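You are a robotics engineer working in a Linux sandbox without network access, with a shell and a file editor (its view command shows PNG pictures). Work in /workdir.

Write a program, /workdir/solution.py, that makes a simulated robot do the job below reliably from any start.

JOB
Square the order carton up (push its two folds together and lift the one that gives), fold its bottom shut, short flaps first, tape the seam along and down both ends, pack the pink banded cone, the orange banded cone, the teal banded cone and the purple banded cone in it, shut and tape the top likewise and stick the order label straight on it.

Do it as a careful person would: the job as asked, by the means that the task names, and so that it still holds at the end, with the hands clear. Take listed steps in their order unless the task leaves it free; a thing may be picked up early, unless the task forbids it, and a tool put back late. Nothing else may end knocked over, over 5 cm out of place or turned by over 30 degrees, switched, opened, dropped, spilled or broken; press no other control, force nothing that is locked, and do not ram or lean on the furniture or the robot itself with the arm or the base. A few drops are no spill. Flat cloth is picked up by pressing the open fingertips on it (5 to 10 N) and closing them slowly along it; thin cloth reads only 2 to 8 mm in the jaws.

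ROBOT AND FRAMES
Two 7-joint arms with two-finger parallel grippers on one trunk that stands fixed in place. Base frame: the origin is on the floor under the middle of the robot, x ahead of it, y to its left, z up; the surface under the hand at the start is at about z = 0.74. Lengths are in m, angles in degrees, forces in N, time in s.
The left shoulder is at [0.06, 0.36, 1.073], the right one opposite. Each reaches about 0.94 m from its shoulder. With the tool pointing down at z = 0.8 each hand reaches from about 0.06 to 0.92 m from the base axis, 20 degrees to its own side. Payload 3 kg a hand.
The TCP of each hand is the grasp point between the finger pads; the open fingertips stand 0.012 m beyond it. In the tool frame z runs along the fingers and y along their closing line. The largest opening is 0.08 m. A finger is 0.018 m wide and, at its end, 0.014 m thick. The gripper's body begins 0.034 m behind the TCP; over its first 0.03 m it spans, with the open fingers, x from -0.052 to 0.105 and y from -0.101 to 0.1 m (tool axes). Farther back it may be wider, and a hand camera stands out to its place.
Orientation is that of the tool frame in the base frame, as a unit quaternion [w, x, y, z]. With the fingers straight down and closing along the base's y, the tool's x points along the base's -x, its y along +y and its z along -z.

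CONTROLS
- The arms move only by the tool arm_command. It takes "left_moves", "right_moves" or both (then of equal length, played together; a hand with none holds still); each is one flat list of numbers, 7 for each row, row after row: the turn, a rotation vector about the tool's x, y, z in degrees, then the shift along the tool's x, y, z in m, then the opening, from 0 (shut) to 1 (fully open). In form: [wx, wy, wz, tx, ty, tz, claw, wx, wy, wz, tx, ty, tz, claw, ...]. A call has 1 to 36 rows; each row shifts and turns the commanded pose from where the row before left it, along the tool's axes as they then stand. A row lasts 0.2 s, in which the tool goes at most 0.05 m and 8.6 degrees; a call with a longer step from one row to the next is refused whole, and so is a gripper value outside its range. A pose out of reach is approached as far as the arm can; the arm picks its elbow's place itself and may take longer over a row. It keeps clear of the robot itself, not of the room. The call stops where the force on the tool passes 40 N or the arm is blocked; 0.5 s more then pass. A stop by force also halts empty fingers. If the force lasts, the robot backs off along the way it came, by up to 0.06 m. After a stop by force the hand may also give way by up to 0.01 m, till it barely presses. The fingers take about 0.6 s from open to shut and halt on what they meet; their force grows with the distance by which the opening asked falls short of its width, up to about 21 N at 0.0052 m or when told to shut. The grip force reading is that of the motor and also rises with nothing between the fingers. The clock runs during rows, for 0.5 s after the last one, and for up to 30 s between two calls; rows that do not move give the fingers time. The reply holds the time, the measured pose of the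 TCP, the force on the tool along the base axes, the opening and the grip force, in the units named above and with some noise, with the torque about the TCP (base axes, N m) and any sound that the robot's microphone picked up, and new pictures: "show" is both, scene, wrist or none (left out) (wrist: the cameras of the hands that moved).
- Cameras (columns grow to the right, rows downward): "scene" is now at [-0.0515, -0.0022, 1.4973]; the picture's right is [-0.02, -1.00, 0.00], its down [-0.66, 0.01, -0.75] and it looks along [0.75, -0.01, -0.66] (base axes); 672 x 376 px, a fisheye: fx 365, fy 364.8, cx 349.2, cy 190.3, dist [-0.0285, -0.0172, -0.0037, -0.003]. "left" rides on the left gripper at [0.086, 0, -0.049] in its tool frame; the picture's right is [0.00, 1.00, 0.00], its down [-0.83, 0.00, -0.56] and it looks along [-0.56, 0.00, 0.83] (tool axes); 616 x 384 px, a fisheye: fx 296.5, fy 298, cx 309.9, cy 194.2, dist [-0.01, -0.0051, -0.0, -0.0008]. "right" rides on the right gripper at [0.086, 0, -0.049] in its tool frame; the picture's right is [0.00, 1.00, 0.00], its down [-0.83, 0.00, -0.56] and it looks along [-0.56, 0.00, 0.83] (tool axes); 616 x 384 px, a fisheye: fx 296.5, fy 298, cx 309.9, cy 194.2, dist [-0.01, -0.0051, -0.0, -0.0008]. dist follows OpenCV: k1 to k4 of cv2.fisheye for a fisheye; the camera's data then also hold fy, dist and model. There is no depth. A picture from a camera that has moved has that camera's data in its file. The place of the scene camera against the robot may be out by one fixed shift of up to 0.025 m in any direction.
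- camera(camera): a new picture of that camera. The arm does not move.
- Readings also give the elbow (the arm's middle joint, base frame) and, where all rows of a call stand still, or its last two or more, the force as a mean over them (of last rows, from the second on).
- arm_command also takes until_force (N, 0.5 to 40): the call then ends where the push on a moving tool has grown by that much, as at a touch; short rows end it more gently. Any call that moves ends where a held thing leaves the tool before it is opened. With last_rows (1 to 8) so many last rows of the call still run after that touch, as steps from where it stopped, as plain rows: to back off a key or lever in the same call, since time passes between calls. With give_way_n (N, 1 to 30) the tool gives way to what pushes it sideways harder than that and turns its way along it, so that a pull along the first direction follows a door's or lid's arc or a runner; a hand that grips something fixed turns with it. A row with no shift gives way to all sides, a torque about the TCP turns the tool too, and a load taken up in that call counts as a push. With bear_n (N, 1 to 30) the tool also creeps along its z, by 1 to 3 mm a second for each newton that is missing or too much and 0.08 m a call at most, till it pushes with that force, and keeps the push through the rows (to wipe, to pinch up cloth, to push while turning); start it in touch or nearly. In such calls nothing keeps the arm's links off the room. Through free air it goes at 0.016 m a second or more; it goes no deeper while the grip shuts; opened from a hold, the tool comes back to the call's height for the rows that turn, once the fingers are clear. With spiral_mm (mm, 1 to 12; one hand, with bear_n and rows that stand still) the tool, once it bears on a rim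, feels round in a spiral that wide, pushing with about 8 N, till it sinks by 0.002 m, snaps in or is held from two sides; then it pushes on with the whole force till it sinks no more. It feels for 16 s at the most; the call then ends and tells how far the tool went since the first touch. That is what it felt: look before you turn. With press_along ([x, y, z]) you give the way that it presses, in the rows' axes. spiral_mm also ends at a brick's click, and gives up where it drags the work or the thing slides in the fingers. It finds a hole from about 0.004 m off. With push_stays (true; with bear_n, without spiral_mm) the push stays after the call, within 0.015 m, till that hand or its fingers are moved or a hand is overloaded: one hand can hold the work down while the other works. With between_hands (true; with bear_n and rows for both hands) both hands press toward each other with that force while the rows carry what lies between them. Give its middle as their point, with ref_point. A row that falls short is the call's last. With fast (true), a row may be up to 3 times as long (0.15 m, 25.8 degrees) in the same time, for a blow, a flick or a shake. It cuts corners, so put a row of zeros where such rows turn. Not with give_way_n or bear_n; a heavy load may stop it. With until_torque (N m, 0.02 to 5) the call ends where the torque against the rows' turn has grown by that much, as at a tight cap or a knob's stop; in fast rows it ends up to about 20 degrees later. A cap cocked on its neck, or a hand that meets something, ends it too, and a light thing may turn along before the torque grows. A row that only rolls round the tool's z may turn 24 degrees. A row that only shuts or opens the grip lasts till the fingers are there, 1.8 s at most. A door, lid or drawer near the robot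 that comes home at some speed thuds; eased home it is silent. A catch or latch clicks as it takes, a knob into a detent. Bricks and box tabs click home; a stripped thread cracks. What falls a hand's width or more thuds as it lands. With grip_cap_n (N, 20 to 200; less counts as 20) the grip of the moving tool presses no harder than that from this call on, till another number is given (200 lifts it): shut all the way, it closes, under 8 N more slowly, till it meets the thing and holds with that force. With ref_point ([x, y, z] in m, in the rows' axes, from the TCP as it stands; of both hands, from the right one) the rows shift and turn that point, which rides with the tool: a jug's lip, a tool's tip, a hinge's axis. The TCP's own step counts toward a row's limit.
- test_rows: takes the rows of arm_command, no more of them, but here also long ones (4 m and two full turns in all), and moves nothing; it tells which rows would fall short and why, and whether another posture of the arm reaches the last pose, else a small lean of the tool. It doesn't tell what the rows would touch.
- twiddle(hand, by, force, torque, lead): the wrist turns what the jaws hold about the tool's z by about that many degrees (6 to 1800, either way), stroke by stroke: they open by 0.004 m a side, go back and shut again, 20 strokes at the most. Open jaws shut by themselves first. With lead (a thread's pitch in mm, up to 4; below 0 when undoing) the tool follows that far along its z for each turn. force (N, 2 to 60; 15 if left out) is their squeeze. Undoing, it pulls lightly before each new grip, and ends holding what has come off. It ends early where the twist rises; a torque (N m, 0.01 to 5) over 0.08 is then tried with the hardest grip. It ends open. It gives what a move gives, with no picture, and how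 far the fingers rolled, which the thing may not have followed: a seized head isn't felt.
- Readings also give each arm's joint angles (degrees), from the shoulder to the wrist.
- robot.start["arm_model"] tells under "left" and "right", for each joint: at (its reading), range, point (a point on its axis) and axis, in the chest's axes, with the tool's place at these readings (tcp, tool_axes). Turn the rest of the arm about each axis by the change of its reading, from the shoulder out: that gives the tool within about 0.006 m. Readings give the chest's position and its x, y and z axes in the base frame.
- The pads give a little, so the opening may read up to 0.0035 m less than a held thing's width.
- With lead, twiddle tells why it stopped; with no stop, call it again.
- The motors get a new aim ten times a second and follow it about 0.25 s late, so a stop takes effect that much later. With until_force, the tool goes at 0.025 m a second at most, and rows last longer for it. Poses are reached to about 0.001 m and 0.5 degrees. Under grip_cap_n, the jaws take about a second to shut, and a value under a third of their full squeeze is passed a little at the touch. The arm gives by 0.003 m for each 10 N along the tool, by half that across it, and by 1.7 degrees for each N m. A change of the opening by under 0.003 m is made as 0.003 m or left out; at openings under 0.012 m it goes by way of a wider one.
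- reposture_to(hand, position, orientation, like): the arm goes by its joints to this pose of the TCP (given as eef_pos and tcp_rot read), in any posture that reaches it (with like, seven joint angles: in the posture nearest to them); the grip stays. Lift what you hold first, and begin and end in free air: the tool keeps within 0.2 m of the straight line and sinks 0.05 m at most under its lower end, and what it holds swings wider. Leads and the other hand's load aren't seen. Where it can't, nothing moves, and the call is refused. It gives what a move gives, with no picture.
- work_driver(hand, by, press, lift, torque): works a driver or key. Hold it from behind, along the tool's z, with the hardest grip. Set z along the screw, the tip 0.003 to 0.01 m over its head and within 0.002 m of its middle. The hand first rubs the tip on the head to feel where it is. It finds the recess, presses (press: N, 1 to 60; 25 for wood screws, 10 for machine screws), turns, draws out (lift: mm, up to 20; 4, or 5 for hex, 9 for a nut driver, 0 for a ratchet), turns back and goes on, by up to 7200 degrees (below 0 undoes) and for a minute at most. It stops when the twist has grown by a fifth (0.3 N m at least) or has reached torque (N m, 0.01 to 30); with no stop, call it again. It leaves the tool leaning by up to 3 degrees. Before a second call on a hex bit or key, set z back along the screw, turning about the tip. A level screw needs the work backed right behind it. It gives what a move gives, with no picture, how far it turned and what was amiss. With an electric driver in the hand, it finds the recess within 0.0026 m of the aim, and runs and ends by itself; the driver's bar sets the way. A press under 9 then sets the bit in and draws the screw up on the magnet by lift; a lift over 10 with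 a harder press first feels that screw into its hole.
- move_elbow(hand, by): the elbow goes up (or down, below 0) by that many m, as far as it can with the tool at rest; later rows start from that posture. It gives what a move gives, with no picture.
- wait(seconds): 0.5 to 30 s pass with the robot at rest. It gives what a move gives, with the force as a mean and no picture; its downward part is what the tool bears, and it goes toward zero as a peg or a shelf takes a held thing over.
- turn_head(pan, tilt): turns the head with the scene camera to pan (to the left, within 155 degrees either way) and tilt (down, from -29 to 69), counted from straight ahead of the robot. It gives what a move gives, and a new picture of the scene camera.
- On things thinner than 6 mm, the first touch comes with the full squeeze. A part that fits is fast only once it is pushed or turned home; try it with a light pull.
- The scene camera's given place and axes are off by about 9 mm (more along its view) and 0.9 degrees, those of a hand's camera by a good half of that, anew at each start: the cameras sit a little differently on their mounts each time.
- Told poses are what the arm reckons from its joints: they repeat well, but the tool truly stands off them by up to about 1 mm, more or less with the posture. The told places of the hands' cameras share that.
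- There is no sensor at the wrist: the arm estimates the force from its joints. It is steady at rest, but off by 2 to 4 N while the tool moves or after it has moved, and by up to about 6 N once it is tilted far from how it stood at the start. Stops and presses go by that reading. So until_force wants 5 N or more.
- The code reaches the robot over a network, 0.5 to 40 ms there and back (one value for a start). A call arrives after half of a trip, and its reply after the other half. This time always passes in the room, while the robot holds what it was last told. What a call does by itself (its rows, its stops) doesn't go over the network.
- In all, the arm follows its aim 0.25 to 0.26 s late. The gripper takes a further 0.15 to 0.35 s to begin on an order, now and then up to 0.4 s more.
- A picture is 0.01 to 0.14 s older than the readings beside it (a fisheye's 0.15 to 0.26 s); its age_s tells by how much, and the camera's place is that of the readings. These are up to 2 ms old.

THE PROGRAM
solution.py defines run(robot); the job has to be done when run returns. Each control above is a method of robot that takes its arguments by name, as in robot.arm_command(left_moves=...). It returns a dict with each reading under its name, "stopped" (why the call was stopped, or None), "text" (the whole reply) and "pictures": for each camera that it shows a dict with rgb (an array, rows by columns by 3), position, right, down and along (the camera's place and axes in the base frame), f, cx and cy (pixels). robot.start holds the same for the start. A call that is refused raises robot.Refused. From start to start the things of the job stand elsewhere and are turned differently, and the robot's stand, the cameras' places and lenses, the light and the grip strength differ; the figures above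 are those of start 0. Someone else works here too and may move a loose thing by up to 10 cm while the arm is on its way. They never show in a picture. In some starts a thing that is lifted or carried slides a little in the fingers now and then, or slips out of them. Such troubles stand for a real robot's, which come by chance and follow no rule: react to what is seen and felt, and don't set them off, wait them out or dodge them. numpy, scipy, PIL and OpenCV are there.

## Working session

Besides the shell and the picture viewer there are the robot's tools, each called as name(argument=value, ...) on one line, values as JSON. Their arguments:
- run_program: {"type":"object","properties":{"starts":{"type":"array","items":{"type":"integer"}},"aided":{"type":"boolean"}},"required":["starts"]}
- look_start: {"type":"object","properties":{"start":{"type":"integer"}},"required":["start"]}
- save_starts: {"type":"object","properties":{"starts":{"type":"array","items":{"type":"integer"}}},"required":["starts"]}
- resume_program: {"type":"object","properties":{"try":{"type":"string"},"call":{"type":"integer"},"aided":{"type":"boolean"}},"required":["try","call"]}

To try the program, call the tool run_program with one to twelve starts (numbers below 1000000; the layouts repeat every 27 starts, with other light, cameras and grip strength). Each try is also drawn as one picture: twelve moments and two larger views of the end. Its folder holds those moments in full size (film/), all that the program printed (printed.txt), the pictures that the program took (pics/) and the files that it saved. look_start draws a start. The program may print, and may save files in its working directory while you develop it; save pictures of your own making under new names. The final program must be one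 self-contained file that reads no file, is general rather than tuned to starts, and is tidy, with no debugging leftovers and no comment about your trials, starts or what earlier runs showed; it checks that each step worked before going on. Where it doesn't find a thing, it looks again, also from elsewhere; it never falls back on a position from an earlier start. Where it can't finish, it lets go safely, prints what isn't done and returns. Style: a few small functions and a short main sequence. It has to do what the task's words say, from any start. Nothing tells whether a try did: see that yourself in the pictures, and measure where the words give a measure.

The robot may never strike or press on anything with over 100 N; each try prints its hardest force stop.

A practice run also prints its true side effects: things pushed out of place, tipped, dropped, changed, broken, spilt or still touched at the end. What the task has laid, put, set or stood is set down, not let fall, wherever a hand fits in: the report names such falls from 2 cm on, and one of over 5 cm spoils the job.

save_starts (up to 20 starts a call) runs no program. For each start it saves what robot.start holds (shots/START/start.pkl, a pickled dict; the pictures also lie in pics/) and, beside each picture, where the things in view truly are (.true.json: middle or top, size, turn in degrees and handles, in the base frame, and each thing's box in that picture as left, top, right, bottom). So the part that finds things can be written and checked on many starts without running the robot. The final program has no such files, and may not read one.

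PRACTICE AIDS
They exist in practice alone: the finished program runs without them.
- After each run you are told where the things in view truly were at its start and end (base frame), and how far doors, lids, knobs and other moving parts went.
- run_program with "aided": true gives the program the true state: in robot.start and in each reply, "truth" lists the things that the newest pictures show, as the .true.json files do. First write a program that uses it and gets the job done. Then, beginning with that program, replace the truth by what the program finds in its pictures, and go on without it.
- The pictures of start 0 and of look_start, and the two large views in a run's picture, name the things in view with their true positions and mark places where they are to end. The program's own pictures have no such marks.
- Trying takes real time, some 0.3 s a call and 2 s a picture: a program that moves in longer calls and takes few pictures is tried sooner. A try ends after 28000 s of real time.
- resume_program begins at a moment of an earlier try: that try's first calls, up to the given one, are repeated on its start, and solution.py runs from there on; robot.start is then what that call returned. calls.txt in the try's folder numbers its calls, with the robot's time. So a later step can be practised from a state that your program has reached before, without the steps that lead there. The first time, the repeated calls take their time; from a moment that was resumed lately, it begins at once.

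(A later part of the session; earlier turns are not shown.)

```bash
cd /workdir; cat src/f_seal.py; cat src/c_room.py
```

```text
PLACES = (0.02, 0.048), (-0.02, 0.016), (0.02, -0.016), (-0.02, -0.048)    # of the cones in the carton


def flap_angle(room, top, out, **options):
    """Finds the carton and how far its short or long upper flaps are folded inward."""
    return room.look("carton", flaps_shape(top, out), (-80, 110), **options).angle


def fold_short(room, top):
    """Folds the short flaps so far in that they stay level."""
    bot = room.bot
    for attempt in attempts("the short flaps would not stay folded", 4):
        angle, spot = flap_angle(room, top, X), room.spots["carton"]
        if angle > 85.5:
            return
        ready, most = short_pose(top, angle, 1, 0.012), 174 + 3 * attempt
        fold = [short_pose(top, a, 1) for a in [*np.linspace(angle, most, 15), most, most, most, 140, 120, 90]]
        bot.fly(spot.paths(pair(raised(ready, 0.035), ready, *fold[::4])), claw=1)
        if bot.move(spot.paths(pair(ready)), until_force=10):
            bot.move(spot.paths(pair(*fold, raised(fold[-1], 0.1))), step=0.02)


def fold_long(room, top, angle):
    """Shuts the long flaps and leaves the right hand holding both of them down; False if something was in the way."""
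    bot, spot = room.bot, room.spots["carton"]
    point, axes = long_pose(top, angle, 1, 0.015)
    fold = [long_pose(top, a, 1) for a in np.linspace(angle, 90, 12)] + [long_pose(top, 90, 1, -0.004)]
    across = [pin_pose(top, *place, 30, 0.002) for place in ((0, -0.039, 90), (0.045, -0.02, 100), (0.045, 0, 115))]
    bot.fly(spot.paths(joined(pair((point - 0.09 * axes[:, 2] + Z * 0.04, axes), *fold[::4]), {"right": across})), claw=1)
    if not (bot.move(spot.paths(pair((point, axes))), step=0.03) and bot.move(spot.paths(pair(*fold)), step=0.02)):
        return False
    bot.move(spot.paths({"left": [pin_pose(top, 0, 0.043, -90, 38, -0.008)], "right": across[:1]}), step=0.01)
    bot.move(spot.paths({"right": across[1:]}), step=0.01, turn=4)
    bot.move({"right": spot.pose(pin_pose(top, 0.045, 0, 115, 30, -0.011))}, step=0.005)
    bot.pinning = "right"
    bot.move(spot.paths({"left": [pin_pose(top, 0, t, -90, 38, up) for t, up in ((0.06, 0.03), (0.15, 0.12))]}))
    return True


def take_gun(room):
    bot, hover = room.bot, handle_pose(0.22, 0.09)
    for _ in attempts("the tape gun could not be taken"):
        bot.fly(room.spots["gun"].paths({"left": [hover, handle_pose()]}), claw=0.8)
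        spot = room.approach("gun", "left", lambda spot: spot.pose(hover))
        bot.move({"left": spot.pose(handle_pose(0.05))})
        if bot.move({"left": spot.pose(handle_pose())}, until_force=8) and 0.018 < bot.grip("left", 0) < 0.026:
            bot.move({"left": spot.pose(handle_pose(0.1))}, step=0.02)
            if bot.move({"left": spot.pose(handle_pose(0.3))}) and bot.opening("left") > 0.018:
                return
        bot.grip("left", 0.8)


def gun_slip(bot):
    """How far the gun has slid and drooped in the left hand, as the camera there sees its roll of tape."""
    picture, (point, axes) = bot.picture("left"), bot.pose("left")

    def score(tries, size):
        turns = Rotation.from_euler("y", tries[:, 2:3], degrees=True).as_matrix() @ axes.T
        hubs, width = HUB + tries[:, None, :3] * [1, 1, 0], 0.0002 + 0.006 * size
        band, beside = (point + np.hstack([ring(hubs, 0.038 + way, 72), ring(hubs, 0.0535 - way, 72)]) @ turns
                        for way in (width, -width))
        step = np.linalg.norm(picture.sample(band) - picture.sample(beside), axis=-1)
        marks = step / (step + 0.3) + picture.sample(band, "tape")
        return np.nansum(marks, 1) / (np.isfinite(marks).sum(1) + 5)

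    best = anneal(score, vec(-0.03, -0.004, -5, 0), vec(0.03, 0.004, 35, 0), 2000)
    must(bot.opening("left") > 0.018 and score(best[None], 0.3)[0] > 0.8, "the tape gun is not in the hand")
    return {"slide": best[0], "droop": best[2]}


def put_gun(room):
    """Lays the gun back in its place, first picking it up again if it was lost."""
    bot, spot, ahead = room.bot, room.spots["gun"], 0
    for _ in attempts("the tape gun could not be put back"):
        if bot.opening("left") < 0.018:
            room.search("gun", 180)
            take_gun(room)
        room.spots["gun"] = spot
        bot.fly(spot.paths({"left": [handle_pose(0.3), handle_pose()]}))
        with suppress(Failed):
            ahead = -gun_slip(bot)["slide"]
        bot.move({"left": spot.pose(handle_pose(0.11, ahead))})
        bot.move({"left": spot.pose(handle_pose(0.001, ahead))}, step=0.01)
        if bot.opening("left") > 0.018:
            bot.grip("left", 0.8)
            bot.shift({"left": Z * 0.1})
            return


class Taping:
    """The tape gun in the left hand at the carton's upper seam."""

    def __init__(self, room, top):
        self.bot, self.spot, self.top = room.bot, room.spots["carton"], top
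        self.grasp, self.shut, self.pry = gun_slip(self.bot), self.bot.opening("left"), 0

    def roll(self, *places, step=0.005, turn=8):
        poses = [self.spot.pose(roller_pose(self.top, *place, **self.grasp, pry=self.pry)) for place in places]
        self.bot.heard = ""
        must(self.bot.move({"left": poses}, step=step, turn=turn) and self.bot.opening("left") > 0.018, "the tape run broke off")
        return self.bot.heard

    def along_wall(self, way, places, effort):
        """Twists the roller onto an end wall, a little harder wherever the tape is not heard to go on."""
        self.pry = (3.5 + effort) * way
        for place in places:
            for _ in range(3):
                if "rip" in self.roll(place):
                    break
                self.pry += 1.5 * way

    def onto_top(self):
        """Takes the roller over the near corner and finds the height at which it bears on the flaps."""
        self.roll((-0.12, 0.008, -3), (-0.117, 0.019, -3))
        self.pry = (self.bot.opening("left") - self.shut) / PRYING
        self.roll((-0.099, 0.019, -3))
        must(self.bot.press({"left": -Z}, 7.9, 2850, 0.022), "the roller found no carton")
        sunk = self.bot.aim["left"][0][2] - self.spot.z - roller_pose(self.top, 0, 0.01, -3, **self.grasp)[0][2]
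        self.spot, self.pry = self.spot.shifted(z=sunk), (self.bot.opening("left") - self.shut) / PRYING


def run_tape(room, top, effort):
    """Rolls tape up the near wall, along the seam and down the far wall, and cuts it by tipping the gun."""
    bot, spot = room.bot, room.spots["carton"]
    side_pin = [spot.pose(pin_pose(top, 0, -0.058, 90, 38, up)) for up in (0.02, -0.011)]
    bot.fly(spot.paths({"left": [roller_pose(top, *place) for place in (*WAY_IN, (0, 0.01, 15), FAR_END[-1])]}))
    gun = Taping(room, top)
    gun.roll(*WAY_IN, step=0.045)
    gun.along_wall(1, NEAR_END, effort)
    gun.onto_top()
    gun.roll((-0.075, 0.01, 5))
    bot.move({"right": [raised(bot.aim["right"], 0.025), side_pin[0]]})
    bot.move({"right": side_pin[1]}, step=0.01)
    gun.roll((0, 0.01, 12), (0.104, 0.009, 25), step=0.008)
    gun.roll((0.118, 0.014, 35), (0.129, 0.008, 47), (0.129, -0.012, 58))
    gun.along_wall(-1, FAR_END, effort)
    any("snap" in gun.roll((0.121, -0.05, lean), turn=3) for lean in (40, 35, 30))
    gun.roll((0.145, -0.05, 40))
    gun.roll((0.145, 0.05, 25), WAY_IN[0], step=0.02)


def taped(room, pictures, line):
    """Whether there is tape along a line on the carton: its colour or, where it gleams, a change from the card beside it."""
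    tape, *bare = (room.spots["carton"].place(np.vstack([line + Y * t for t in ts]))
                   for ts in ((-0.006, 0.006), (-0.045, -0.045), (0.045, 0.045)))
    seen = []
    for picture in pictures:
        change = np.fmin(*(np.linalg.norm(picture.sample(tape) - picture.sample(beside), axis=-1) for beside in bare))
        seen.append((picture.sample(tape, "tape") > 0.5) | (change > 0.2))
    return np.any(seen, 0).mean() > 0.85


def tape_on_top(room, top):
    return taped(room, room.pictures, np.linspace(vec(-0.095, 0, top + 0.002), vec(0.095, 0, top + 0.002), 12))


def tape_down_end(room, top, end):
    """Whether the tape runs down the far (end 1) or near (-1) wall; its gloss can hide it from one side."""
    spot, pictures = room.spots["carton"], []
    leg = np.linspace(vec(0.109 * end, 0, top - 0.012), vec(0.109 * end, 0, top - 0.048), 3)
    for s, t, up in ((0.195, 0.01, 0.03), (0.21, 0.06, 0.1), (0.18, -0.01, 0.01)):
        view = spot.pose((vec(s * end, t, top + up), frame(-Z, Y)))
        room.bot.fly({"left": [raised(view, 0.1), view]}, claw=0)
        room.bot.move({"left": view})
        pictures.append(room.bot.picture("left"))
        if taped(room, pictures, leg):
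            return True
    return False


def seal(room, top):
    """Shuts and tapes the carton's upper end, short flaps first."""
    bot, begun = room.bot, False
    for attempt in attempts("the seam could not be taped", 4):
        angle = 40 if begun else flap_angle(room, top, Y)
        if angle < 30:
            fold_short(room, top)
        if fold_long(room, top, angle) and (begun or flap_angle(room, top, Y, hands=["left"], reach=0.03) > 70):
            take_gun(room)
            with suppress(Failed):
                run_tape(room, top, 4 * attempt)
            bot.pinning, begun = None, True
            put_gun(room)
            room.look("carton", shut_shape(top))
            if tape_on_top(room, top) and all(tape_down_end(room, top, end) for end in (-1, 1)):
                return
        bot.pinning = None


def turn_over(room):
    """Turns the carton bottom down and takes it to a place where its top can be sealed."""
    for _ in attempts("the carton could not be turned over"):
        wish = room.plan(sealing(UPRIGHT), bring(room, LIFTING, INVERTED, shut=True))[0]
        if flip(room, room.plan(LOWERING, wish)[0]):
            break
    bring(room, sealing(UPRIGHT), UPRIGHT, shut=False)


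def splay(room):
    """Bends the top flaps outward, out of the packing hand's way."""
    bot, spot = room.bot, room.spots["carton"]
    for pose, most, rest in ((long_pose, -105, -50), (short_pose, -60, -20)):
        ready = pose(UPRIGHT, 0, -1, 0.008)
        bend = [pose(UPRIGHT, angle, -1) for angle in [*range(0, most - 1, -15), most + 20, rest]]
        bot.fly(spot.paths(pair(raised(ready, 0.07), *bend[::3])), claw=1)
        bot.move(spot.paths(pair(ready, *bend, raised(bend[-1], 0.08))), step=0.02)
    must(flap_angle(room, UPRIGHT, Y) < -35, "the top flaps would not stay open")


def pack(room, colour, place):
    """Stands a cone at that place (s, t) in the carton, and looks whether it is in."""
    spot, (axes, pose) = room.spots["carton"], packing_poses(*place)
    inside = spot.place(lattice(np.linspace(-0.1, 0.1, 51), np.linspace(-0.07, 0.07, 36), UPRIGHT))
    for _ in cone_attempts(room, colour, "packed"):
        with suppress(Failed):
            pick_cone(room, colour, 0.086, [rot(Z, spot.yaw) @ axes], spot)
            put_cone(room.bot, spot.pose(pose), 0.56, 0.21)
        if min(np.nansum(picture.sample(inside, colour)) for picture in room.overhead(spot, 0.45)) > 12:
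            del room.spots[colour]
            return


def take_label(room):
    """Peels the label off its feeder by the end that stands proud."""
    bot, end = room.bot, vec(-0.053, 0, 0.082)
    for _ in attempts("the label could not be taken"):
        path = [label_pose(end + off, 35) for off in (Z * 0.1 - X * 0.06, -X * 0.05, 0)]
        bot.fly(joined(room.spots["label"].paths({"right": path}), room.spots["carton"].paths({"right": lay_path()})), claw=0.4)
        spot = room.approach("label", "right", lambda spot: spot.pose(path[0]))
        bot.move({"right": spot.pose(path[1])})
        bot.move({"right": spot.pose(path[2])}, step=0.01)
        bot.grip("right", 0)
        bot.move({"right": [spot.pose(label_pose(end + (s, 0, z), 35)) for s, z in ((-0.01, 0.01), (-0.03, 0.05))]}, step=0.005)
        bot.move({"right": spot.pose(label_pose(end + (-0.05, 0, 0.19), 35))}, step=0.01)
        if bot.opening("right") > 0.0002:
            return


def stick_label(room):
    """Rolls the label down on the carton's top, beside the tape, and presses it on."""
    bot = room.bot
    spot = bring(room, LABELLING, UPRIGHT, shut=True)
    take_label(room)
    lay = lay_path()
    bot.move(spot.paths({"right": [raised(lay[0], 0.07), raised(lay[0], 0.02)]}), step=0.02, turn=4)
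    bot.move(spot.paths({"right": lay}), step=0.005)
    bot.grip("right", 0.2)
    away = [label_pose(vec(s, -0.037, UPRIGHT + z), dip) for s, z, dip in ((-0.055, 0.036, 52), (-0.075, 0.042, 55), (-0.09, 0.062, 55))]
    bot.move(spot.paths({"right": away}), step=0.005)
    taps = [spot.pose(tip_pose(vec(s, -0.037, UPRIGHT + 0.004), frame(-Z, -Y))) for s in (0.04, 0, -0.04)]
    bot.move({"right": [spot.pose(raised(away[-1], 0.04)), raised(taps[0], 0.06)]}, claw=0)
    for tap in taps:
        bot.move({"right": [raised(bot.aim["right"], 0.02), raised(tap, 0.015), tap]}, step=0.01)
        bot.press({"right": -Z}, 10, 3300, 0.012)
    room.spots["label"] = spot.shifted(0, -0.037)
    stuck = room.look("label", stuck_shape).spot
    must(stuck.near(room.spots["carton"].shifted(0, -0.037), 0.03, 6), "the label is not straight")


# ---------------------------------------------------------------- the room

CONES = ("pink", "orange", "teal", "purple")
SEARCH = {"edge": (table_shape, (0.42, 0, 0), (0.18, 0, 0)), "leaflet": (leaflet_shape, (0.85, 0.1, 0), (0.22, 0.3, 25)),
          "gun": (gun_shape, (0.72, 0.3, 0), (0.25, 0.3, 40)), "label": (label_shape, (0.68, -0.1, 0), (0.27, 0.4, 45)),
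          "carton": (lambda _: lying_shape(2), (0.6, 0.1, 0), (0.25, 0.3, 45)),
          **{colour: (cone_shape(colour), (0.6, -0.1, 0), (0.35, 0.65, 0)) for colour in CONES}}
# Boxes (s, s, t, t, z, z) to keep out of; those that end under the table's top count only for the carton's footprint.
BLOCKS = {"edge": [(-1, -0.045, -2, 2, -1, -0.04)], "leaflet": [(0, 0.3, -0.21, 0.21, -1, 0.268)],
          "gun": [(-0.295, -0.15, 0.01, 0.06, -1, 0.046), (-0.16, -0.05, 0.004, 0.114, -1, 0.058),
                  (-0.06, 0.012, -0.012, 0.04, -1, 0.058)],
          "label": [(-0.034, 0.086, -0.059, 0.059, -1, 0.076), (-0.057, 0, -0.038, 0.038, 0.065, 0.076),
                    (-0.057, 0, -0.038, 0.038, -1, -0.04)],
          **{colour: [(-0.021, 0.021, -0.021, 0.021, -1, 0.095)] for colour in CONES}}
LANES = {"gun": (-0.215, -0.15, -0.075, 0.14, -1, -0.04), "label": (-0.2, -0.04, -0.11, 0.06, -1, -0.04)}    # to take them by
HAND = np.vstack([lattice((-0.01, 0.01), (-0.056, 0.056), TIP), lattice((-0.024, 0.024), np.linspace(-0.1, 0.1, 7), -0.034),
                  lattice([-0.052], (-0.035, 0, 0.035), -0.045), lattice((0.055, 0.086), (-0.025, 0.025), -0.049),
                  lattice([0.105], (-0.025, 0.025), -0.067), ring(-0.13 * Z, 0.05, 6), ring(-0.22 * Z, 0.06, 6)])


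def clear_fit(fit):
    return fit.cover > 0.5 and fit.sharpness > 0.3


def swept(paths, body=HAND):
    return np.vstack([point + body @ axes.T for path in paths.values() for point, axes in path])


class Room:
    """Where each thing was last seen, and the search for places with room to work."""

    def __init__(self, bot):
        self.bot, self.spots, self.pictures, self.angle = bot, {}, [], 0

    def survey(self, shift):
        """Takes pictures of the whole table, from three sides with each hand; the first ones also calibrate the cameras."""
        bot, views, shots = self.bot, {}, []
        for hand, side in SIDE.items():
            eyes = [((0.43, 0.25, 1.27), (0.64, 0.22), X), ((0.55, 0.42, 1.2), (0.58, 0.15), -Y * side),
                    ((0.5, 0.12, 1.16), (0.62, 0.32), X * 0.6 + Y * side * 0.8)]
            views[hand] = [view_pose((vec(*eye) + shift) * [1, side, 1], (vec(*target, TABLE) + shift) * [1, side, 1], down)
                           for eye, target, down in (eyes if side > 0 else [eyes[0], eyes[2], eyes[1]])]
        bot.fly(views, claw=1)
        for poses in zip(*views.values()):
            bot.move(dict(zip(views, poses)))
            shots += [(hand, bot.picture(hand).data) for hand in SIDE]
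        if not self.spots:
            calibrate(bot, shots)
        self.pictures = [Picture(data, bot.mount[hand], bot.white[hand]) for hand, data in shots]

    def find_all(self):
        for shift in (vec(0, 0, 0), vec(0.08, 0.1, 0), vec(-0.04, 0.05, 0.03)):
            self.survey(shift)
            fits = {name: locate(self.pictures, *search) for name, search in SEARCH.items() if name not in self.spots}
            self.spots.update({name: fit.spot for name, fit in fits.items() if clear_fit(fit)})
            if len(self.spots) == len(SEARCH):
                return
        raise Failed("not found: " + ", ".join(set(SEARCH) - set(self.spots)))

    def search(self, name, turn):
        """Looks all over the table for a thing that was lost, and takes the likeliest spot."""
        self.survey(0 * Z)
        self.spots[name] = locate(self.pictures, SEARCH[name][0], (0.6, -0.05, 0), (0.35, 0.7, turn)).spot
        return self.spots[name]

    def overhead(self, spot, height):
        """Two pictures of a spot from above with the right hand."""
        views = [view_pose(spot.at(z=height) + Y * aside, spot.at() - Y * 0.03, -Y) for aside in (-0.05, 0.05)]
        self.bot.fly({"right": views})
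        pictures = [self.bot.picture("right")]
        self.bot.move({"right": views[1]})
        return pictures + [self.bot.picture("right")]

    def look(self, name, shape, angles=(90, 90), hands=SIDE, reach=0.13):
        """Finds a thing anew about where it should be, from other sides too if it isn't plain to see."""
        guess, pictures = self.spots[name], []
        for back, aside in ((0.08, 0.22), (0.0, 0.3), (0.18, 0.16)):
            self.bot.fly({hand: view_pose(vec(guess.x - back, guess.y + aside * SIDE[hand], 1.25),
                                          vec(guess.x + 0.06, guess.y, 0.85), X) for hand in hands})
            pictures += [self.bot.picture(hand) for hand in hands]
            fit = len(pictures) > 1 and locate(pictures, shape, guess, (reach, reach, 40), angles)
            if fit and clear_fit(fit):
                self.spots[name], self.pictures, self.angle = fit.spot, pictures, fit.angle
                return fit
        raise Failed("the " + name + " is not to be seen as it should be")

    def approach(self, name, hand, hover):
        """Takes the hand to hover(spot) over a thing and follows it till it is seen to stay there."""
        shape = SEARCH[name][0]
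        for _ in range(5):
            spot = self.spots[name]
            self.bot.move({hand: hover(spot)})
            fit = locate([self.bot.picture(hand)], shape, spot, (0.12, 0.12, 0 if name in CONES else 30))
            if not clear_fit(fit):
                self.look(name, shape, hands=[hand], reach=0.25)
                self.bot.fly({hand: hover(self.spots[name])})
                continue
            self.spots[name] = fit.spot
            if fit.spot.near(spot, 0.008, 4):
                return fit.spot
        raise Failed("the " + name + " doesn't stay in sight")

    def gaps(self, points, without=(), lane=None):
        """For each block that stands on the table, how near the points (last axis but one) come to it."""
        gaps = []
        for name, blocks in BLOCKS.items():
            if name in self.spots and name not in without:
                s, t, z = np.moveaxis(self.spots[name].local(points).astype(np.float32), -1, 0)
                if name == "leaflet":
                    s = s - LEAFLET_SLOPE * np.maximum(z, 0)
                gaps += [reduce(np.maximum, (s0 - s, s - s1, t0 - t, t - t1, z0 - z, z - z1)).min(-1)
                         for s0, s1, t0, t1, z0, z1 in (blocks + [LANES[name]] if name == lane else blocks)]
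        return np.array(gaps)

    def crowding(self, tries, body, without=(), lane=None):
        """How tight it is for the body's points at each try: about 1 where something touches."""
        return np.exp(np.minimum(-self.gaps(spread_out(body, tries), without, lane) / 0.009, 5)).sum(0)

    def strain(self, tries, paths):
        """How near the paths at each try come to the arms' reach, near or far, or to the other shoulder: about 1 at the limit."""
        cost = 0
        for hand, path in paths.items():
            tips, wrists = (spread_out(np.array([point - back * axes[:, 2] for point, axes in path]), tries) for back in (0, 0.207))
            shoulder = self.bot.arms[hand].points[1]
            arms, fingers = wrists - shoulder, (tips - wrists) / 0.207
            reach = np.hypot((arms * fingers).sum(-1), np.linalg.norm(np.cross(arms, fingers), axis=-1) - 0.088)
            across = np.linalg.norm(wrists[..., :2] - shoulder[:2] * [1, -1], axis=-1)
            beyond = np.max([0.222 - reach, reach - 0.725, 0.17 - wrists[..., 0], 0.215 - across], (0, 2))
            cost += np.exp(np.minimum(beyond / 0.015, 5))
        return cost

    def tightness(self, pose, colour):
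        """How hard it is for the right hand to be at a pose on the cone of that colour."""
        gap = self.gaps(pose[0] + HAND @ pose[1].T, [colour, "edge"]).min()
        over = {"right": [(pose[0] * [1, 1, 0] + Z * 0.19, pose[1])]}
        return round(np.exp(-min(gap, 0.02) / 0.009) + self.strain(np.zeros((1, 4)), over)[0], 1)

    def plan(self, need, wish):
        """The spot near the wished one that best meets a need, and the cost of any spot."""
        body = np.unique(np.round(np.vstack([need.body, swept(need.paths)]) / 0.004), axis=0) * 0.004

        def cost(tries):
            total = self.crowding(tries, body, CONES, need.takes) + self.strain(tries, need.paths)
            total += 0.3 * ((tries[:, 2] - np.mean(need.yaws)) / np.ptp(need.yaws) * 2) ** 4
            return total + np.linalg.norm((tries[:, :3] - wish[:3]) / [0.5, 0.5, 150], axis=1)

        best = anneal(lambda tries, _: -cost(tries), vec(0.38, -0.2, need.yaws[0], 0), vec(0.7, 0.21, need.yaws[1], 0), 4000)
        return Spot(*best[:3]), lambda spot: cost(vec(*spot[:3], 0)[None])[0]

    def route(self, body, start, goal):
        """Spots on the way from start to goal, bent so that the body slides clear of everything."""
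        line, parts = np.array(between(start, goal, 10))[:, None], np.linspace(0.1, 1, 10)[:, None, None]

        def ways(bends):
            return line + 4 * parts * (1 - parts) * bends

        def score(bends, _):
            tight = self.crowding(ways(bends).reshape(-1, 4), body).reshape(10, -1).mean(0)
            return -tight - np.linalg.norm(bends / [0.5, 0.5, 150, 1], axis=1)

        return [Spot(*way[0]) for way in ways(anneal(score, -vec(0.1, 0.1, 20, 0), vec(0.1, 0.1, 20, 0), 500))]
```

```bash
cd /workdir; cat src/b_see.py; cat src/dbg.py src/t1.py; cat /tmp/res.sh /tmp/lg.sh /tmp/ev.sh
```

```text
# ---------------------------------------------------------------- pictures

HUES = {"pink": (14, 11, 0.3), "orange": (-34, 11, 0.5), "teal": (182, 35, 0.15), "purple": (48, 24, 0.14),
        "red": (-7, 11, 0.4), "tape": (-60, 12, 0.55), "card": (-61, 9, 0.34), "wood": (-46, 9, 0.15)}
WOOD = vec(4.88, 4.67, 4.44)     # log of the table's colour in neutral light
FINGER_ROW = 292                 # the fingers hide what is below this row of a hand's picture


def blur(image, width):
    return cv2.GaussianBlur(np.asarray(image, np.float32), (0, 0), width)


def level_grid(z, step, xs=(0.25, 1.0), ys=(-0.75, 0.7)):
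    x, y = np.meshgrid(np.arange(*xs, step), np.arange(*ys, step), indexing="ij")
    return np.stack([x, y, np.full_like(x, z)], -1)


class Picture:
    """A fisheye picture; mount is the camera's true turn and shift from its told place, white its colour cast."""

    def __init__(self, data, mount, white):
        self.data, self.layers = data, {}
        self.colour = (np.log(np.asarray(data["rgb"], np.float32) + 4) - white).astype(np.float32)
        axes = np.array([data["right"], data["down"], data["along"]], float).T
        self.eye = np.array(data["position"]) + axes @ mount[3:]
        self.axes = axes @ Rotation.from_rotvec(mount[:3]).as_matrix()

    def pixels(self, points):
        seen = ((np.asarray(points) - self.eye) @ self.axes).astype(np.float32)
        radius = np.hypot(seen[..., :1], seen[..., 1:2]) + 1e-9
        angle = np.minimum(np.arctan2(radius, seen[..., 2:]), 1.5)
        stretch = np.polyval(np.float32([*self.data["dist"][::-1], 1]), angle * angle)
        focal, centre = np.float32([[self.data["f"], self.data["fy"]], [self.data["cx"], self.data["cy"]]])
        return centre + focal * seen[..., :2] * (angle * stretch / radius)

    @staticmethod
    def read(image, pixels):
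        """The image's values at the pixels; nan where it shows nothing of the room."""
        flat = np.resize(pixels, (pixels.size // 2000 + 1, 1000, 2))
        values = cv2.remap(image[:FINGER_ROW], flat, None, cv2.INTER_LINEAR, borderValue=[np.nan] * 4)
        return values.reshape(flat.size // 2, -1)[:pixels.size // 2].reshape(pixels.shape[:-1] + image.shape[2:])

    def sample(self, points, name=None):
        return self.read(self.colour if name is None else self.mask(name), self.pixels(points))

    def mask(self, name):
        if name not in self.layers:
            red, green, blue = cv2.split(blur(self.colour, 0.8))
            depth, hue = cv2.cartToPolar(red - green, blue - green, angleInDegrees=True)
            if name in HUES:
                middle, width, least = HUES[name]
                mask = (np.abs((hue - middle + 180) % 360 - 180) < width) & (depth > least)
            else:
                mask = (depth < 0.2) & (green > WOOD[1] + 0.25 if name == "white" else green < WOOD[1] + 0.25)
            self.layers[name] = blur(mask, 0.8)
        return self.layers[name]

    def contrast(self, lines, width):
        """How strong an edge lies along each line (points on the last axis but one), from 0 to 1."""
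        if width not in self.layers:
            self.layers[width] = [slope * width for slope in np.gradient(blur(self.colour, width), axis=(1, 0))]
        pixels = self.pixels(lines)
        along, middles = np.diff(pixels, axis=-2), (pixels[..., 1:, :] + pixels[..., :-1, :]) / 2
        along /= np.linalg.norm(along, axis=-1, keepdims=True) + 1e-6
        rightward, downward = (self.read(slope, middles) for slope in self.layers[width])
        strength = np.linalg.norm((rightward * along[..., 1:] - downward * along[..., :1]).mean(-2), axis=-1)
        return strength / (strength + 0.1)


def grain(picture, grid, width):
    """The table's grain on the grid, how it changes with the camera's mount, and where it is seen."""
    rays, grey = grid - picture.eye, np.nan_to_num(picture.sample(grid).mean(-1))
    wood = (-rays[..., 2] > 0.6 * np.linalg.norm(rays, axis=-1)) & (np.abs(grey - WOOD.mean()) < 0.55)
    wood &= blur(np.nan_to_num(picture.sample(grid, "wood")), 1) > 0.5
    wood = ndimage.binary_erosion(wood, iterations=3)
    fine = [blur(grey * wood, w) / (blur(wood, w) + 1e-6) for w in (width, 3 * width)]
    slope = np.stack(np.gradient(fine[0] - fine[1], grid[1, 0, 0] - grid[0, 0, 0]), -1)
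    pull = np.dstack([slope, -(slope * rays[..., :2]).sum(-1) / rays[..., 2]])
    change = -np.dstack([np.cross(rays, pull) @ picture.axes, pull @ picture.axes])
    return fine[0] - fine[1], change, wood & (blur(wood, 1.5 * width) > 0.9)


def calibrate(bot, shots):
    """Finds the hand cameras' colour casts and true mounts from the table in the shots (hand, camera's data)."""
    hands, prior = list(SIDE), np.tile([1 / 0.008] * 3 + [1 / 0.005] * 3, 2) ** 2
    for hand in hands:
        table = level_grid(TABLE, 0.01, (0.45, 0.8), (-0.7, 0.5))
        colours = [Picture(data, np.zeros(6), 0).sample(table) for owner, data in shots if owner == hand]
        bot.white[hand] = np.nanmedian(colours, (0, 1, 2)) - WOOD
    for step, width in [(0.006, 1.5)] * 4 + [(0.004, 1.0)] * 5 + [(0.003, 0.8)] * 5:
        grid = level_grid(TABLE, step)
        maps = [(hands.index(hand), *grain(Picture(data, bot.mount[hand], bot.white[hand]), grid, width))
                for hand, data in shots]
        mounts = np.concatenate([bot.mount[hand] for hand in hands])
        normal, side = np.diag(prior), -prior * mounts
        for (a, fine_a, change_a, seen_a), (b, fine_b, change_b, seen_b) in combinations(maps, 2):
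            both = seen_a & seen_b
            error, jacobian = (fine_a - fine_b)[both], np.zeros((both.sum(), 12))
            jacobian[:, 6 * a:6 * a + 6] += change_a[both]
            jacobian[:, 6 * b:6 * b + 6] -= change_b[both]
            weight = 0.02 / (0.012 ** 2 + error ** 2)
            normal, side = normal + jacobian.T * weight @ jacobian, side - jacobian.T @ (weight * error)
        bot.mount.update(zip(hands, (mounts + 1.6 * np.linalg.solve(normal, side)).reshape(2, 6)))


# ---------------------------------------------------------------- shapes

FLAP, LEAFLET_SLOPE = 0.075, 0.51
UPRIGHT, INVERTED = 0.123, 0.197               # height of the upper flaps' hinges, either way up
Shape = namedtuple("Shape", "patches lines")   # points of each colour, and edges, in a thing's own frame
Fit = namedtuple("Fit", "spot angle cover sharpness")


def anneal(score, low, high, count):
    """The best (x, y, yaw, angle) between low and high by score(tries, size), where size shrinks from 1."""
    random = np.random.default_rng(1)
    tries = random.uniform(low, high, (count, 4))
    for size in 0.72 ** np.arange(13):
        best = tries[np.argsort(-score(tries, size))[:int(4 + 50 * size)]]
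        steps = random.normal(size=(420, 4)) * [0.012, 0.012, 8, 12] * size
        tries = np.vstack([best, np.clip(np.resize(best, steps.shape) + steps, low, high)])
        tries[-80:, 3] = random.uniform(low[3], high[3], 80)
    return best[0]


def spread_out(points, tries):
    """Points of a thing's own frame at each of the tries."""
    turns = Rotation.from_euler("z", -tries[:, 2:3], degrees=True).as_matrix()
    return (points @ turns + np.insert(tries[:, None, :2], 2, TABLE, -1)).astype(np.float32)


def match(pictures, shapes, tries, width):
    """Score, colour cover and edge sharpness of tries of a shape that is given at the angles 0, 90 and 180."""
    along, across = cos(tries[:, 3]), sin(tries[:, 3])
    weights = np.column_stack([1 + along - across, 2 * across, 1 - along - across]) / 2

    def placed(parts):
        points = (weights @ np.reshape(parts, (3, -1))).reshape(len(tries), -1, 3)
        return spread_out(points, tries).reshape((len(tries),) + np.shape(parts)[1:])

    def tally(values, even):
        seen = (~np.isnan(values)).sum((0, 2))
        return np.nansum(values - even, (0, 2)) / values.shape[2], np.nansum(values, (0, 2)) / np.maximum(seen, 1)

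    patches = {name: placed([shape.patches[name] for shape in shapes]) for name in shapes[0].patches}
    score, cover = np.mean([tally(np.array([picture.sample(points, name) for picture in pictures]), 0.25)
                            for name, points in patches.items()], 0)
    if not width:
        return score, cover, 0 * cover
    lines = placed([shape.lines for shape in shapes])
    edge, sharpness = tally(np.array([picture.contrast(lines, width) for picture in pictures]), 0.2)
    return score * min(1, width ** 2 / 4) + 2 * edge, cover, sharpness


def locate(pictures, shape, guess, spread, angles=(0, 0)):
    """Where shape(angle) best fits the pictures, within spread (x, y, yaw) of the guess."""
    shapes = [shape(angle) for angle in (0, 90, 180)]
    low, high = vec(*vec(*guess[:3]) - spread, angles[0]), vec(*vec(*guess[:3]) + spread, angles[1])

    def score(tries, size):
        by_colour = size == 1 and all(spread[:2])
        return match(pictures, shapes, tries, 0 if by_colour else 4 if size > 0.3 else 2 if size > 0.1 else 1)[0]

    best = anneal(score, low, high, int(np.clip(np.prod((high - low) / [0.02, 0.02, 20, 30] + 1), 1500, 9000)))
    _, cover, sharpness = match(pictures, shapes, best[None], 1)
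    return Fit(Spot(*best[:3]), best[3], cover[0], sharpness[0])


def outline(*corners, piece=0.04):
    """A run of straight edges, cut into lines of four points."""
    lines = []
    for a, b in zip(corners, corners[1:]):
        knots = np.linspace(a, b, max(1, round(np.linalg.norm(np.subtract(a, b)) / piece)) + 1)
        lines += [np.linspace(p, q, 4) for p, q in zip(knots, knots[1:])]
    return lines


def ring(centre, radius, count=8):
    angles = np.arange(count)[:, None] * 360 / count
    return centre + radius * (X * cos(angles) + Y * sin(angles))


def circle(centre, radius):
    points = ring(centre, radius, 18)
    return [np.roll(points, -n, 0)[:4] for n in range(0, 18, 3)]


def lattice(xs, ys, z):
    return [vec(x, y, z) for x in xs for y in ys]


def rectangle(xs, ys, z):
    return outline(*[vec(xs[i], ys[j], z) for i, j in ((0, 0), (1, 0), (1, 1), (0, 1), (0, 0))])


def cone_shape(colour):
    yarn = np.vstack([ring(Z * 0.084, 0.013), ring(Z * 0.07, 0.014), ring(Z * 0.008, 0.018)])
    return lambda _: Shape({colour: yarn}, circle(Z * 0.085, 0.0165) + circle(Z * 0.095, 0.004))


def fallen_shape(colour):
    """A cone on its side, from its middle, with the tip toward s."""
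    def arc(s, most=60):
        radius = 0.0192 - 0.097 * s
        return [vec(s, radius * sin(angle), 0.018 - 0.087 * s + radius * cos(angle)) for angle in np.linspace(-most, most, 4)]

    sides = [line for end in (0, 3) for line in outline(arc(-0.038, 90)[end], arc(0.036, 90)[end], piece=0.025)]
    yarn = [point for s in (-0.034, -0.02, 0.017, 0.031) for point in arc(s)]
    return lambda _: Shape({colour: yarn, "white": arc(-0.001, 40)}, sides + [arc(-0.0115), arc(0.0085)])


def gun_shape(_):
    """The tape gun on its side, from the middle of its roller."""
    hub = vec(-0.105, 0.0588, 0.055)
    return Shape({"red": [*ring(hub, 0.028), *lattice(np.linspace(-0.27, -0.18, 4), (0.027, 0.039), 0.04)]},
                 circle(hub, 0.038) + circle(hub, 0.0535) + rectangle((-0.292, -0.166), (0.022, 0.044), 0.042))


def label_shape(_):
    """The label on its feeder."""
    white = lattice((-0.05, -0.038, 0, 0.025, 0.05), (-0.032, 0.032), 0.075)
    slate = lattice((-0.015, 0.02, 0.05), (-0.049, 0.049), 0.075) + lattice([0.07], (-0.04, 0, 0.04), 0.075)
    return Shape({"white": white, "slate": slate}, rectangle((-0.057, 0.057), (-0.038, 0.038), 0.075))


def leaflet_shape(_):
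    """The standing leaflet's face, from the middle of its foot."""
    def face(t, height):
        return vec(LEAFLET_SLOPE * height, t, height)
    white = [face(t, 0.006) for t in np.linspace(-0.2, 0.2, 9)] + [face(t, h) for t in (-0.2, 0.2) for h in (0.05, 0.1, 0.15)]
    table = lattice([-0.012], np.linspace(-0.2, 0.2, 9), 0) + lattice([0], (-0.225, 0.225), 0)
    return Shape({"white": white, "wood": table},
                 outline(face(-0.21, 0.2), face(-0.21, 0), face(0.21, 0), face(0.21, 0.2)))


def table_shape(_):
    """The table's front edge."""
    return Shape({"wood": lattice((0.01, 0.03, 0.06), np.linspace(-0.7, 0.45, 12), 0)},
                 outline(-0.7 * Y, 0.45 * Y, piece=0.06))


def lying_shape(angle):
    """The carton on its long wall, opened by that angle, from the middle of its flat outline."""
    left = vec(0, 0.182, 0.003)
    ridge = left + 0.152 * (Z * sin(angle) - Y * cos(angle)) + Z * 0.004
    right = ridge - Y * 0.212
    card = [a + (b - a) * k + X * s for a, b in ((left, ridge), (ridge, right)) for k in (0.08, 0.5, 0.92)
            for s in (-0.125, -0.04, 0.04, 0.125)]
    rim = [corner + X * s for s, corners in ((0.135, (left, ridge, right)), (-0.135, (right, ridge, left))) for corner in corners]
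    return Shape({"card": card}, outline(*rim, rim[0]))


def corners(angle, height, out=0.0):
    """The corners of the standing carton whose walls meet at that angle."""
    across = X * cos(angle) + Y * sin(angle)
    return [X * (0.107 + out) * s + across * (0.077 + out) * t + Z * height for s, t in ((1, 1), (-1, 1), (-1, -1), (1, -1))]


def walls(angle, height):
    """The standing carton's upright folds and its foot."""
    foot = corners(angle, 0, 0.001)
    card = [corner + Z * z for corner in corners(angle, 0, -0.015) for z in (0.02, height / 2, height - 0.02)]
    posts = [line for corner in foot for line in outline(corner, corner + Z * height, piece=0.06)]
    return Shape({"card": card}, outline(*foot, foot[0], piece=0.07) + posts)


def tube_shape(top):
    """The carton on end with its flaps straight up, its walls meeting at the angle."""
    def shape(angle):
        a, b, c, d = corners(angle, top + FLAP)
        card, lines = walls(angle, top)
        for start, end, lower in ((a, b, 0), (b, c, 0.004), (c, d, 0), (d, a, 0.004)):
            lines = lines + outline(start * 0.98 + end * 0.02 - Z * lower, end * 0.98 + start * 0.02 - Z * lower, piece=0.1)
        return Shape(card, lines)
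    return shape


def flaps_shape(top, out):
    """The squared carton with its short (out is X) or long (out is Y) upper flaps folded inward by the angle."""
    def shape(angle):
        (card, lines), rim = walls(90, top), corners(90, top + 0.001, 0.001)
        lines = lines + outline(*rim, rim[0], piece=0.07)
        for way in (out, -out):
            hinge = way * [0.107, 0.077, 0] + Z * (top - 0.004 * abs(way[0]))
            along, flap = np.cross(Z, way) * [0.104, 0.073, 0], FLAP * (Z * cos(angle) - way * sin(angle))
            lines = lines + outline(hinge + along + flap, hinge - along + flap, piece=0.025)
        return Shape(card, lines)
    return shape


def shut_shape(top):
    """The carton with its upper flaps shut."""
    card, lines = walls(90, top)
    rim = corners(90, top + 0.001, 0.001)
    return lambda _: Shape(card, lines + outline(*rim, rim[0]))


def stuck_shape(_):
    """The label on the carton's top."""
    white = lattice((-0.05, -0.038, 0, 0.025, 0.05), (-0.032, 0.032), UPRIGHT + 0.003)
    return Shape({"white": white}, rectangle((-0.057, 0.057), (-0.038, 0.038), UPRIGHT + 0.003))

# ---- debugging
import pickle, sys, time, os, traceback
np.set_printoptions(precision=4, suppress=True, linewidth=220)
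TRUTH = {}; SEEN = {}; LOG = open('log.txt', 'w'); NPIC = [0]; NCALL = [0]
def log(*a): print(*a, file=LOG, flush=True)
def where(k=2):
    f = sys._getframe(k); names = []
    while f and f.f_code.co_name != 'run':
        if f.f_code.co_name not in ('call', 'dcall', 'move', 'shift', 'dmove', '<lambda>', '<listcomp>', '<dictcomp>', 'dev_run', 'dlocate', 'dplan', 'grip', '<genexpr>'): names.append(f.f_code.co_name)
        f = f.f_back
    return '/'.join(names[::-1][-2:])
_move, _call, _picture, _locate, _plan = Bot.move, Bot.call, Bot.picture, locate, Room.plan
fmt = lambda s: '%.0f,%.0f,%.1f' % (s[0] * 1000, s[1] * 1000, s[2])
def note(rep):
    for t in rep.get('truth') or []:
        if isinstance(t, dict): TRUTH[t['name']] = t
def dcall(self, control, **a):
    NCALL[0] += 1
    try: r = _call(self, control, **a)
    except Exception as e: log('REFUSED', where(), control, str(e)[:150]); raise
    for l in self.reply['text'].split('\n'):
        if 'out of reach' in l: log('  SHORT', where(), l[:6], l[l.find('row'):][:110])
    if control == 'reposture_to' and (self.reply['stopped'] or np.abs(np.subtract(a['like'], self.reply[a['hand'] + '_joint angles'])).max() > 25):
        log('  swing', a['hand'], np.round(a['like']), 'got', np.round(self.reply[a['hand'] + '_joint angles']), self.reply['stopped'] or '')
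    return r
def dmove(self, paths, *a, **k):
    r = _move(self, paths, *a, **k); rep = self.reply; w = where(); s = '[%d %.0f] %s' % (NCALL[0], rep['clock'], w); bad = not r
    for h, path in paths.items():
        q, Q = path[-1] if isinstance(path, list) else path; p, R = self.pose(h)
        ang = np.degrees(np.linalg.norm(Rotation.from_matrix(R.T @ Q).as_rotvec()))
        s += ' | %s %s e%s a%.0f F%s o%.0f' % (h[0], ','.join('%.0f' % v for v in p * 1000), ','.join('%.0f' % v for v in (p - q) * 1000), ang, ','.join('%.0f' % v for v in self.force(h)), self.opening(h) * 1000)
        if ('run_tape' in w or 'roll' in w) and h == 'left': s += ' T%.2f O%.1f' % (vec(*rep['left_torque']) @ R[:, 2], self.opening(h) * 1000)
        if ang > 4 or np.linalg.norm(p - q) > .015: s += ' !q' + ','.join('%.0f' % v for v in rep[h + '_joint angles']); bad = True
    heard = [l[:60] for l in rep['text'].split('\n') if l.startswith('heard')]
    if bad or heard or not ('fly' in w or 'clear' in w.split('/')[-1:] or 'survey' in w): log(s.replace('-0,', '0,').replace('-0 ', '0 '), ('STOP ' + rep['stopped'][:70]) if rep['stopped'] else '', *heard)
    return r
def dpicture(self, hand):
    self.call('wait', seconds=0.5); NCALL[0] += 1
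    rep = self.robot.camera(camera=hand); data = rep['pictures'][hand]; TRUTH.clear(); note(rep); NPIC[0] += 1
    for n, t in TRUTH.items():
        if n in ('order label', 'label feeder', 'red tape gun') or 'banded cone' in n:
            v = vec(*t['centre'], t.get('yaw', 0) / 1000 * ('cone' not in n), t.get('tilt', 0) / 1000) * 1000
            if n in SEEN and np.abs(v - SEEN[n]).max() > 4 and not (n == 'red tape gun' and self.opening('left') < .03): log('  MOVED', where(), n, np.round(SEEN[n]), np.round(v))
            if not (n == 'red tape gun' and self.opening('left') < .03): SEEN[n] = v
    pickle.dump(dict(data=data, mount=self.mount[hand], white=self.white[hand], truth=dict(TRUTH), hand=hand), open('p%03d_%s_%s.pkl' % (NPIC[0], where().replace('/', '.'), hand), 'wb'))
    p = Picture(data, self.mount[hand], self.white[hand]); p.truth = dict(TRUTH); p.n = NPIC[0]; return p
def true_carton(T):
    P = {k: np.array(t['centre'] if 'wall' in n else t['pivot']) for k in ('left', 'right', 'front', 'back') for n, t in T.items() if n.startswith('order carton ' + k) and ('flap' in n or 'centre' in t)}
    A = [unit(t['axis']) for n, t in T.items() if 'flap' in n and n.split()[2] in ('front', 'back')]
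    C = [(P[a] + P[b]) / 2 for a, b in (('left', 'right'), ('front', 'back')) if a in P and b in P]
    return fmt([*C[-1][:2], (np.degrees(np.arctan2(A[0][1], A[0][0])) + 60) % 180 - 60]) if C and A else '?'
def dlocate(pictures, shape, guess, spread, angles=(0, 0)):
    f = _locate(pictures, shape, guess, spread, angles); T = {}
    for p in pictures: T.update(getattr(p, 'truth', {}))
    w = where(); c = 'carton' if any('card' == k for k in shape(0).patches) else ''
    log('  fit', w, [getattr(p, 'n', 0) for p in pictures if hasattr(p, 'n')], *shape(0).patches, fmt(f.spot), 'a%.0f c%.2f s%.2f' % f[1:], 'guess', fmt(guess), *(['true', true_carton(T), ' '.join('%s=%.0f' % (''.join(x[0] for x in n[13:].split()), t['now']) for n, t in sorted(T.items()) if 'now' in t and abs(t['now']) > 1.5)] if c and T else []))
    if hasattr(pictures[0], 'n'): pickle.dump(dict(pics=[p.n for p in pictures], lines=[f.spot.place(l) for l in shape(f.angle).lines], fit=(tuple(f.spot), *f[1:]), guess=tuple(guess), spread=spread, angles=angles, shape=(shape.__qualname__.split('.')[0], {k: c.cell_contents for k, c in zip(shape.__code__.co_freevars, shape.__closure__ or ()) if k in ('top', 'out')})), open('f%03d.pkl' % pictures[-1].n, 'wb'))
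    return f
def dplan(self, *a):
    s, c = _plan(self, *a); log('  plan', where(), fmt(s), 'cost %.2f here %.2f' % (c(s), c(self.spots['carton']))); return s, c
Bot.move, Bot.call, Bot.picture, locate, Room.plan = dmove, dcall, dpicture, dlocate, dplan
_slip = gun_slip
def gun_slip(bot):
    r = _slip(bot); log('  slip %.1f mm %.1f deg grip %.1f' % (r['slide'] * 1000, r['droop'], bot.reply['left_finger_force'])); return r
_taped = taped
def taped(room, pictures, points):
    r = _taped(room, pictures, points); P = room.spots['carton'].place(points + Y * .006)
    log('  taped', where(), [p.n for p in pictures], r, ''.join('%d' % min(9, v * 10) for v in np.nan_to_num([p.sample(P, 'tape') for p in pictures]).max(0)))
    pickle.dump((pictures[0].n, tuple(room.spots['carton']), points), open('tape%03d.pkl' % pictures[0].n, 'wb')); return r
_attempts = attempts; ONCE = []
def attempts(what, count=3):
    for k in _attempts(what, count):
        if k > ('could not be slid' in what or 'would not stay' in what or 'brought' in what): log('AGAIN', what)
        if k and any(w in what for w in ONCE): raise Failed('debug stop')
        yield k
def dev_run(robot, steps, resume=None):
    """steps: list of (name, fn(room)); resume: (run folder, step name)"""
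    if resume:
        st = pickle.load(open('/workdir/runs/%s/st_%s.pkl' % resume, 'rb')); start = dict(robot.start)
        robot.start.update({k: v for k, v in pickle.load(open('/workdir/shots/0/start.pkl', 'rb')).items() if k not in start})
    bot = Bot(robot); room = Room(bot)
    if resume:
        bot.aim, bot.claw, bot.mount, bot.white, NCALL[0], NPIC[0] = st['bot']; room.spots = {k: Spot(*v) for k, v in st['spots'].items()}; room.__dict__.update(st['more'])
        steps = steps[[n for n, _ in steps].index(resume[1]):]
    for name, fn in steps:
        pickle.dump(dict(bot=(bot.aim, bot.claw, bot.mount, bot.white, NCALL[0], NPIC[0]), spots={k: tuple(v) for k, v in room.spots.items()}, more={k: v for k, v in room.__dict__.items() if k in ('angle',)}), open('st_%s.pkl' % name, 'wb'))
        log('=====', name, 'after call', NCALL[0])
        try: fn(room)
        except Exception as e: log(traceback.format_exc()[-500:]); print('FAILED', name, repr(e)[:100]); return
KEYS = 'find bench open stand square short bottom flip splay pack top label'.split()
STEPS = [(k, f) for k, (_, f) in zip(KEYS, STEPS)] + [('end', let_go)]
def run(robot): dev_run(robot, STEPS)
#!/bin/bash
# usage: res.sh steps-file run step   -> builds solution.py for a resume, prints the call number
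cd /workdir; sed "s/dev_run(robot, STEPS)/dev_run(robot, STEPS, ('$2', '$3'))/" $1 > /tmp/t_res.py; ./mk.sh src/[a-z]_*.py src/dbg.py /tmp/t_res.py; grep "===== $3" runs/$2/log.txt
#!/bin/bash
# lg.sh run [from-step] [lines]
f=$(ls -d /workdir/runs/$1*|head -1)/log.txt; sed -n "/===== ${2:-}/,\$p" $f | sed -E 's/^\[([0-9]+) [0-9]+\]/\1/; s/ a0 / /g; s/ o80//g; s/e-?[01],-?[01],-?[01] //g; s/ guess [^ ]+//; s/stopped in //; s/ +$//; s/^([0-9]+) [a-z_]+\/(fold_|run_t|take_|put_|pick_|transp)/\1 \2/' | cut -c1-170 | head -${3:-80}
#!/bin/bash
# ev.sh run [from]: only the events
/tmp/lg.sh $1 "${2:-}" 2000 | grep -E "=====|AGAIN|STOP|!q|REFUSED|  swing |SHORT|MOVED.*(label|gun)|Failed|Error|slip|${3:-zzz}" | grep -vE "(put_cone|flip).*changed by|^=====|^  slip|^[0-9]+ [a-z_/]+ [|][^!S]*$"  | cut -c1-${W:-150}
```

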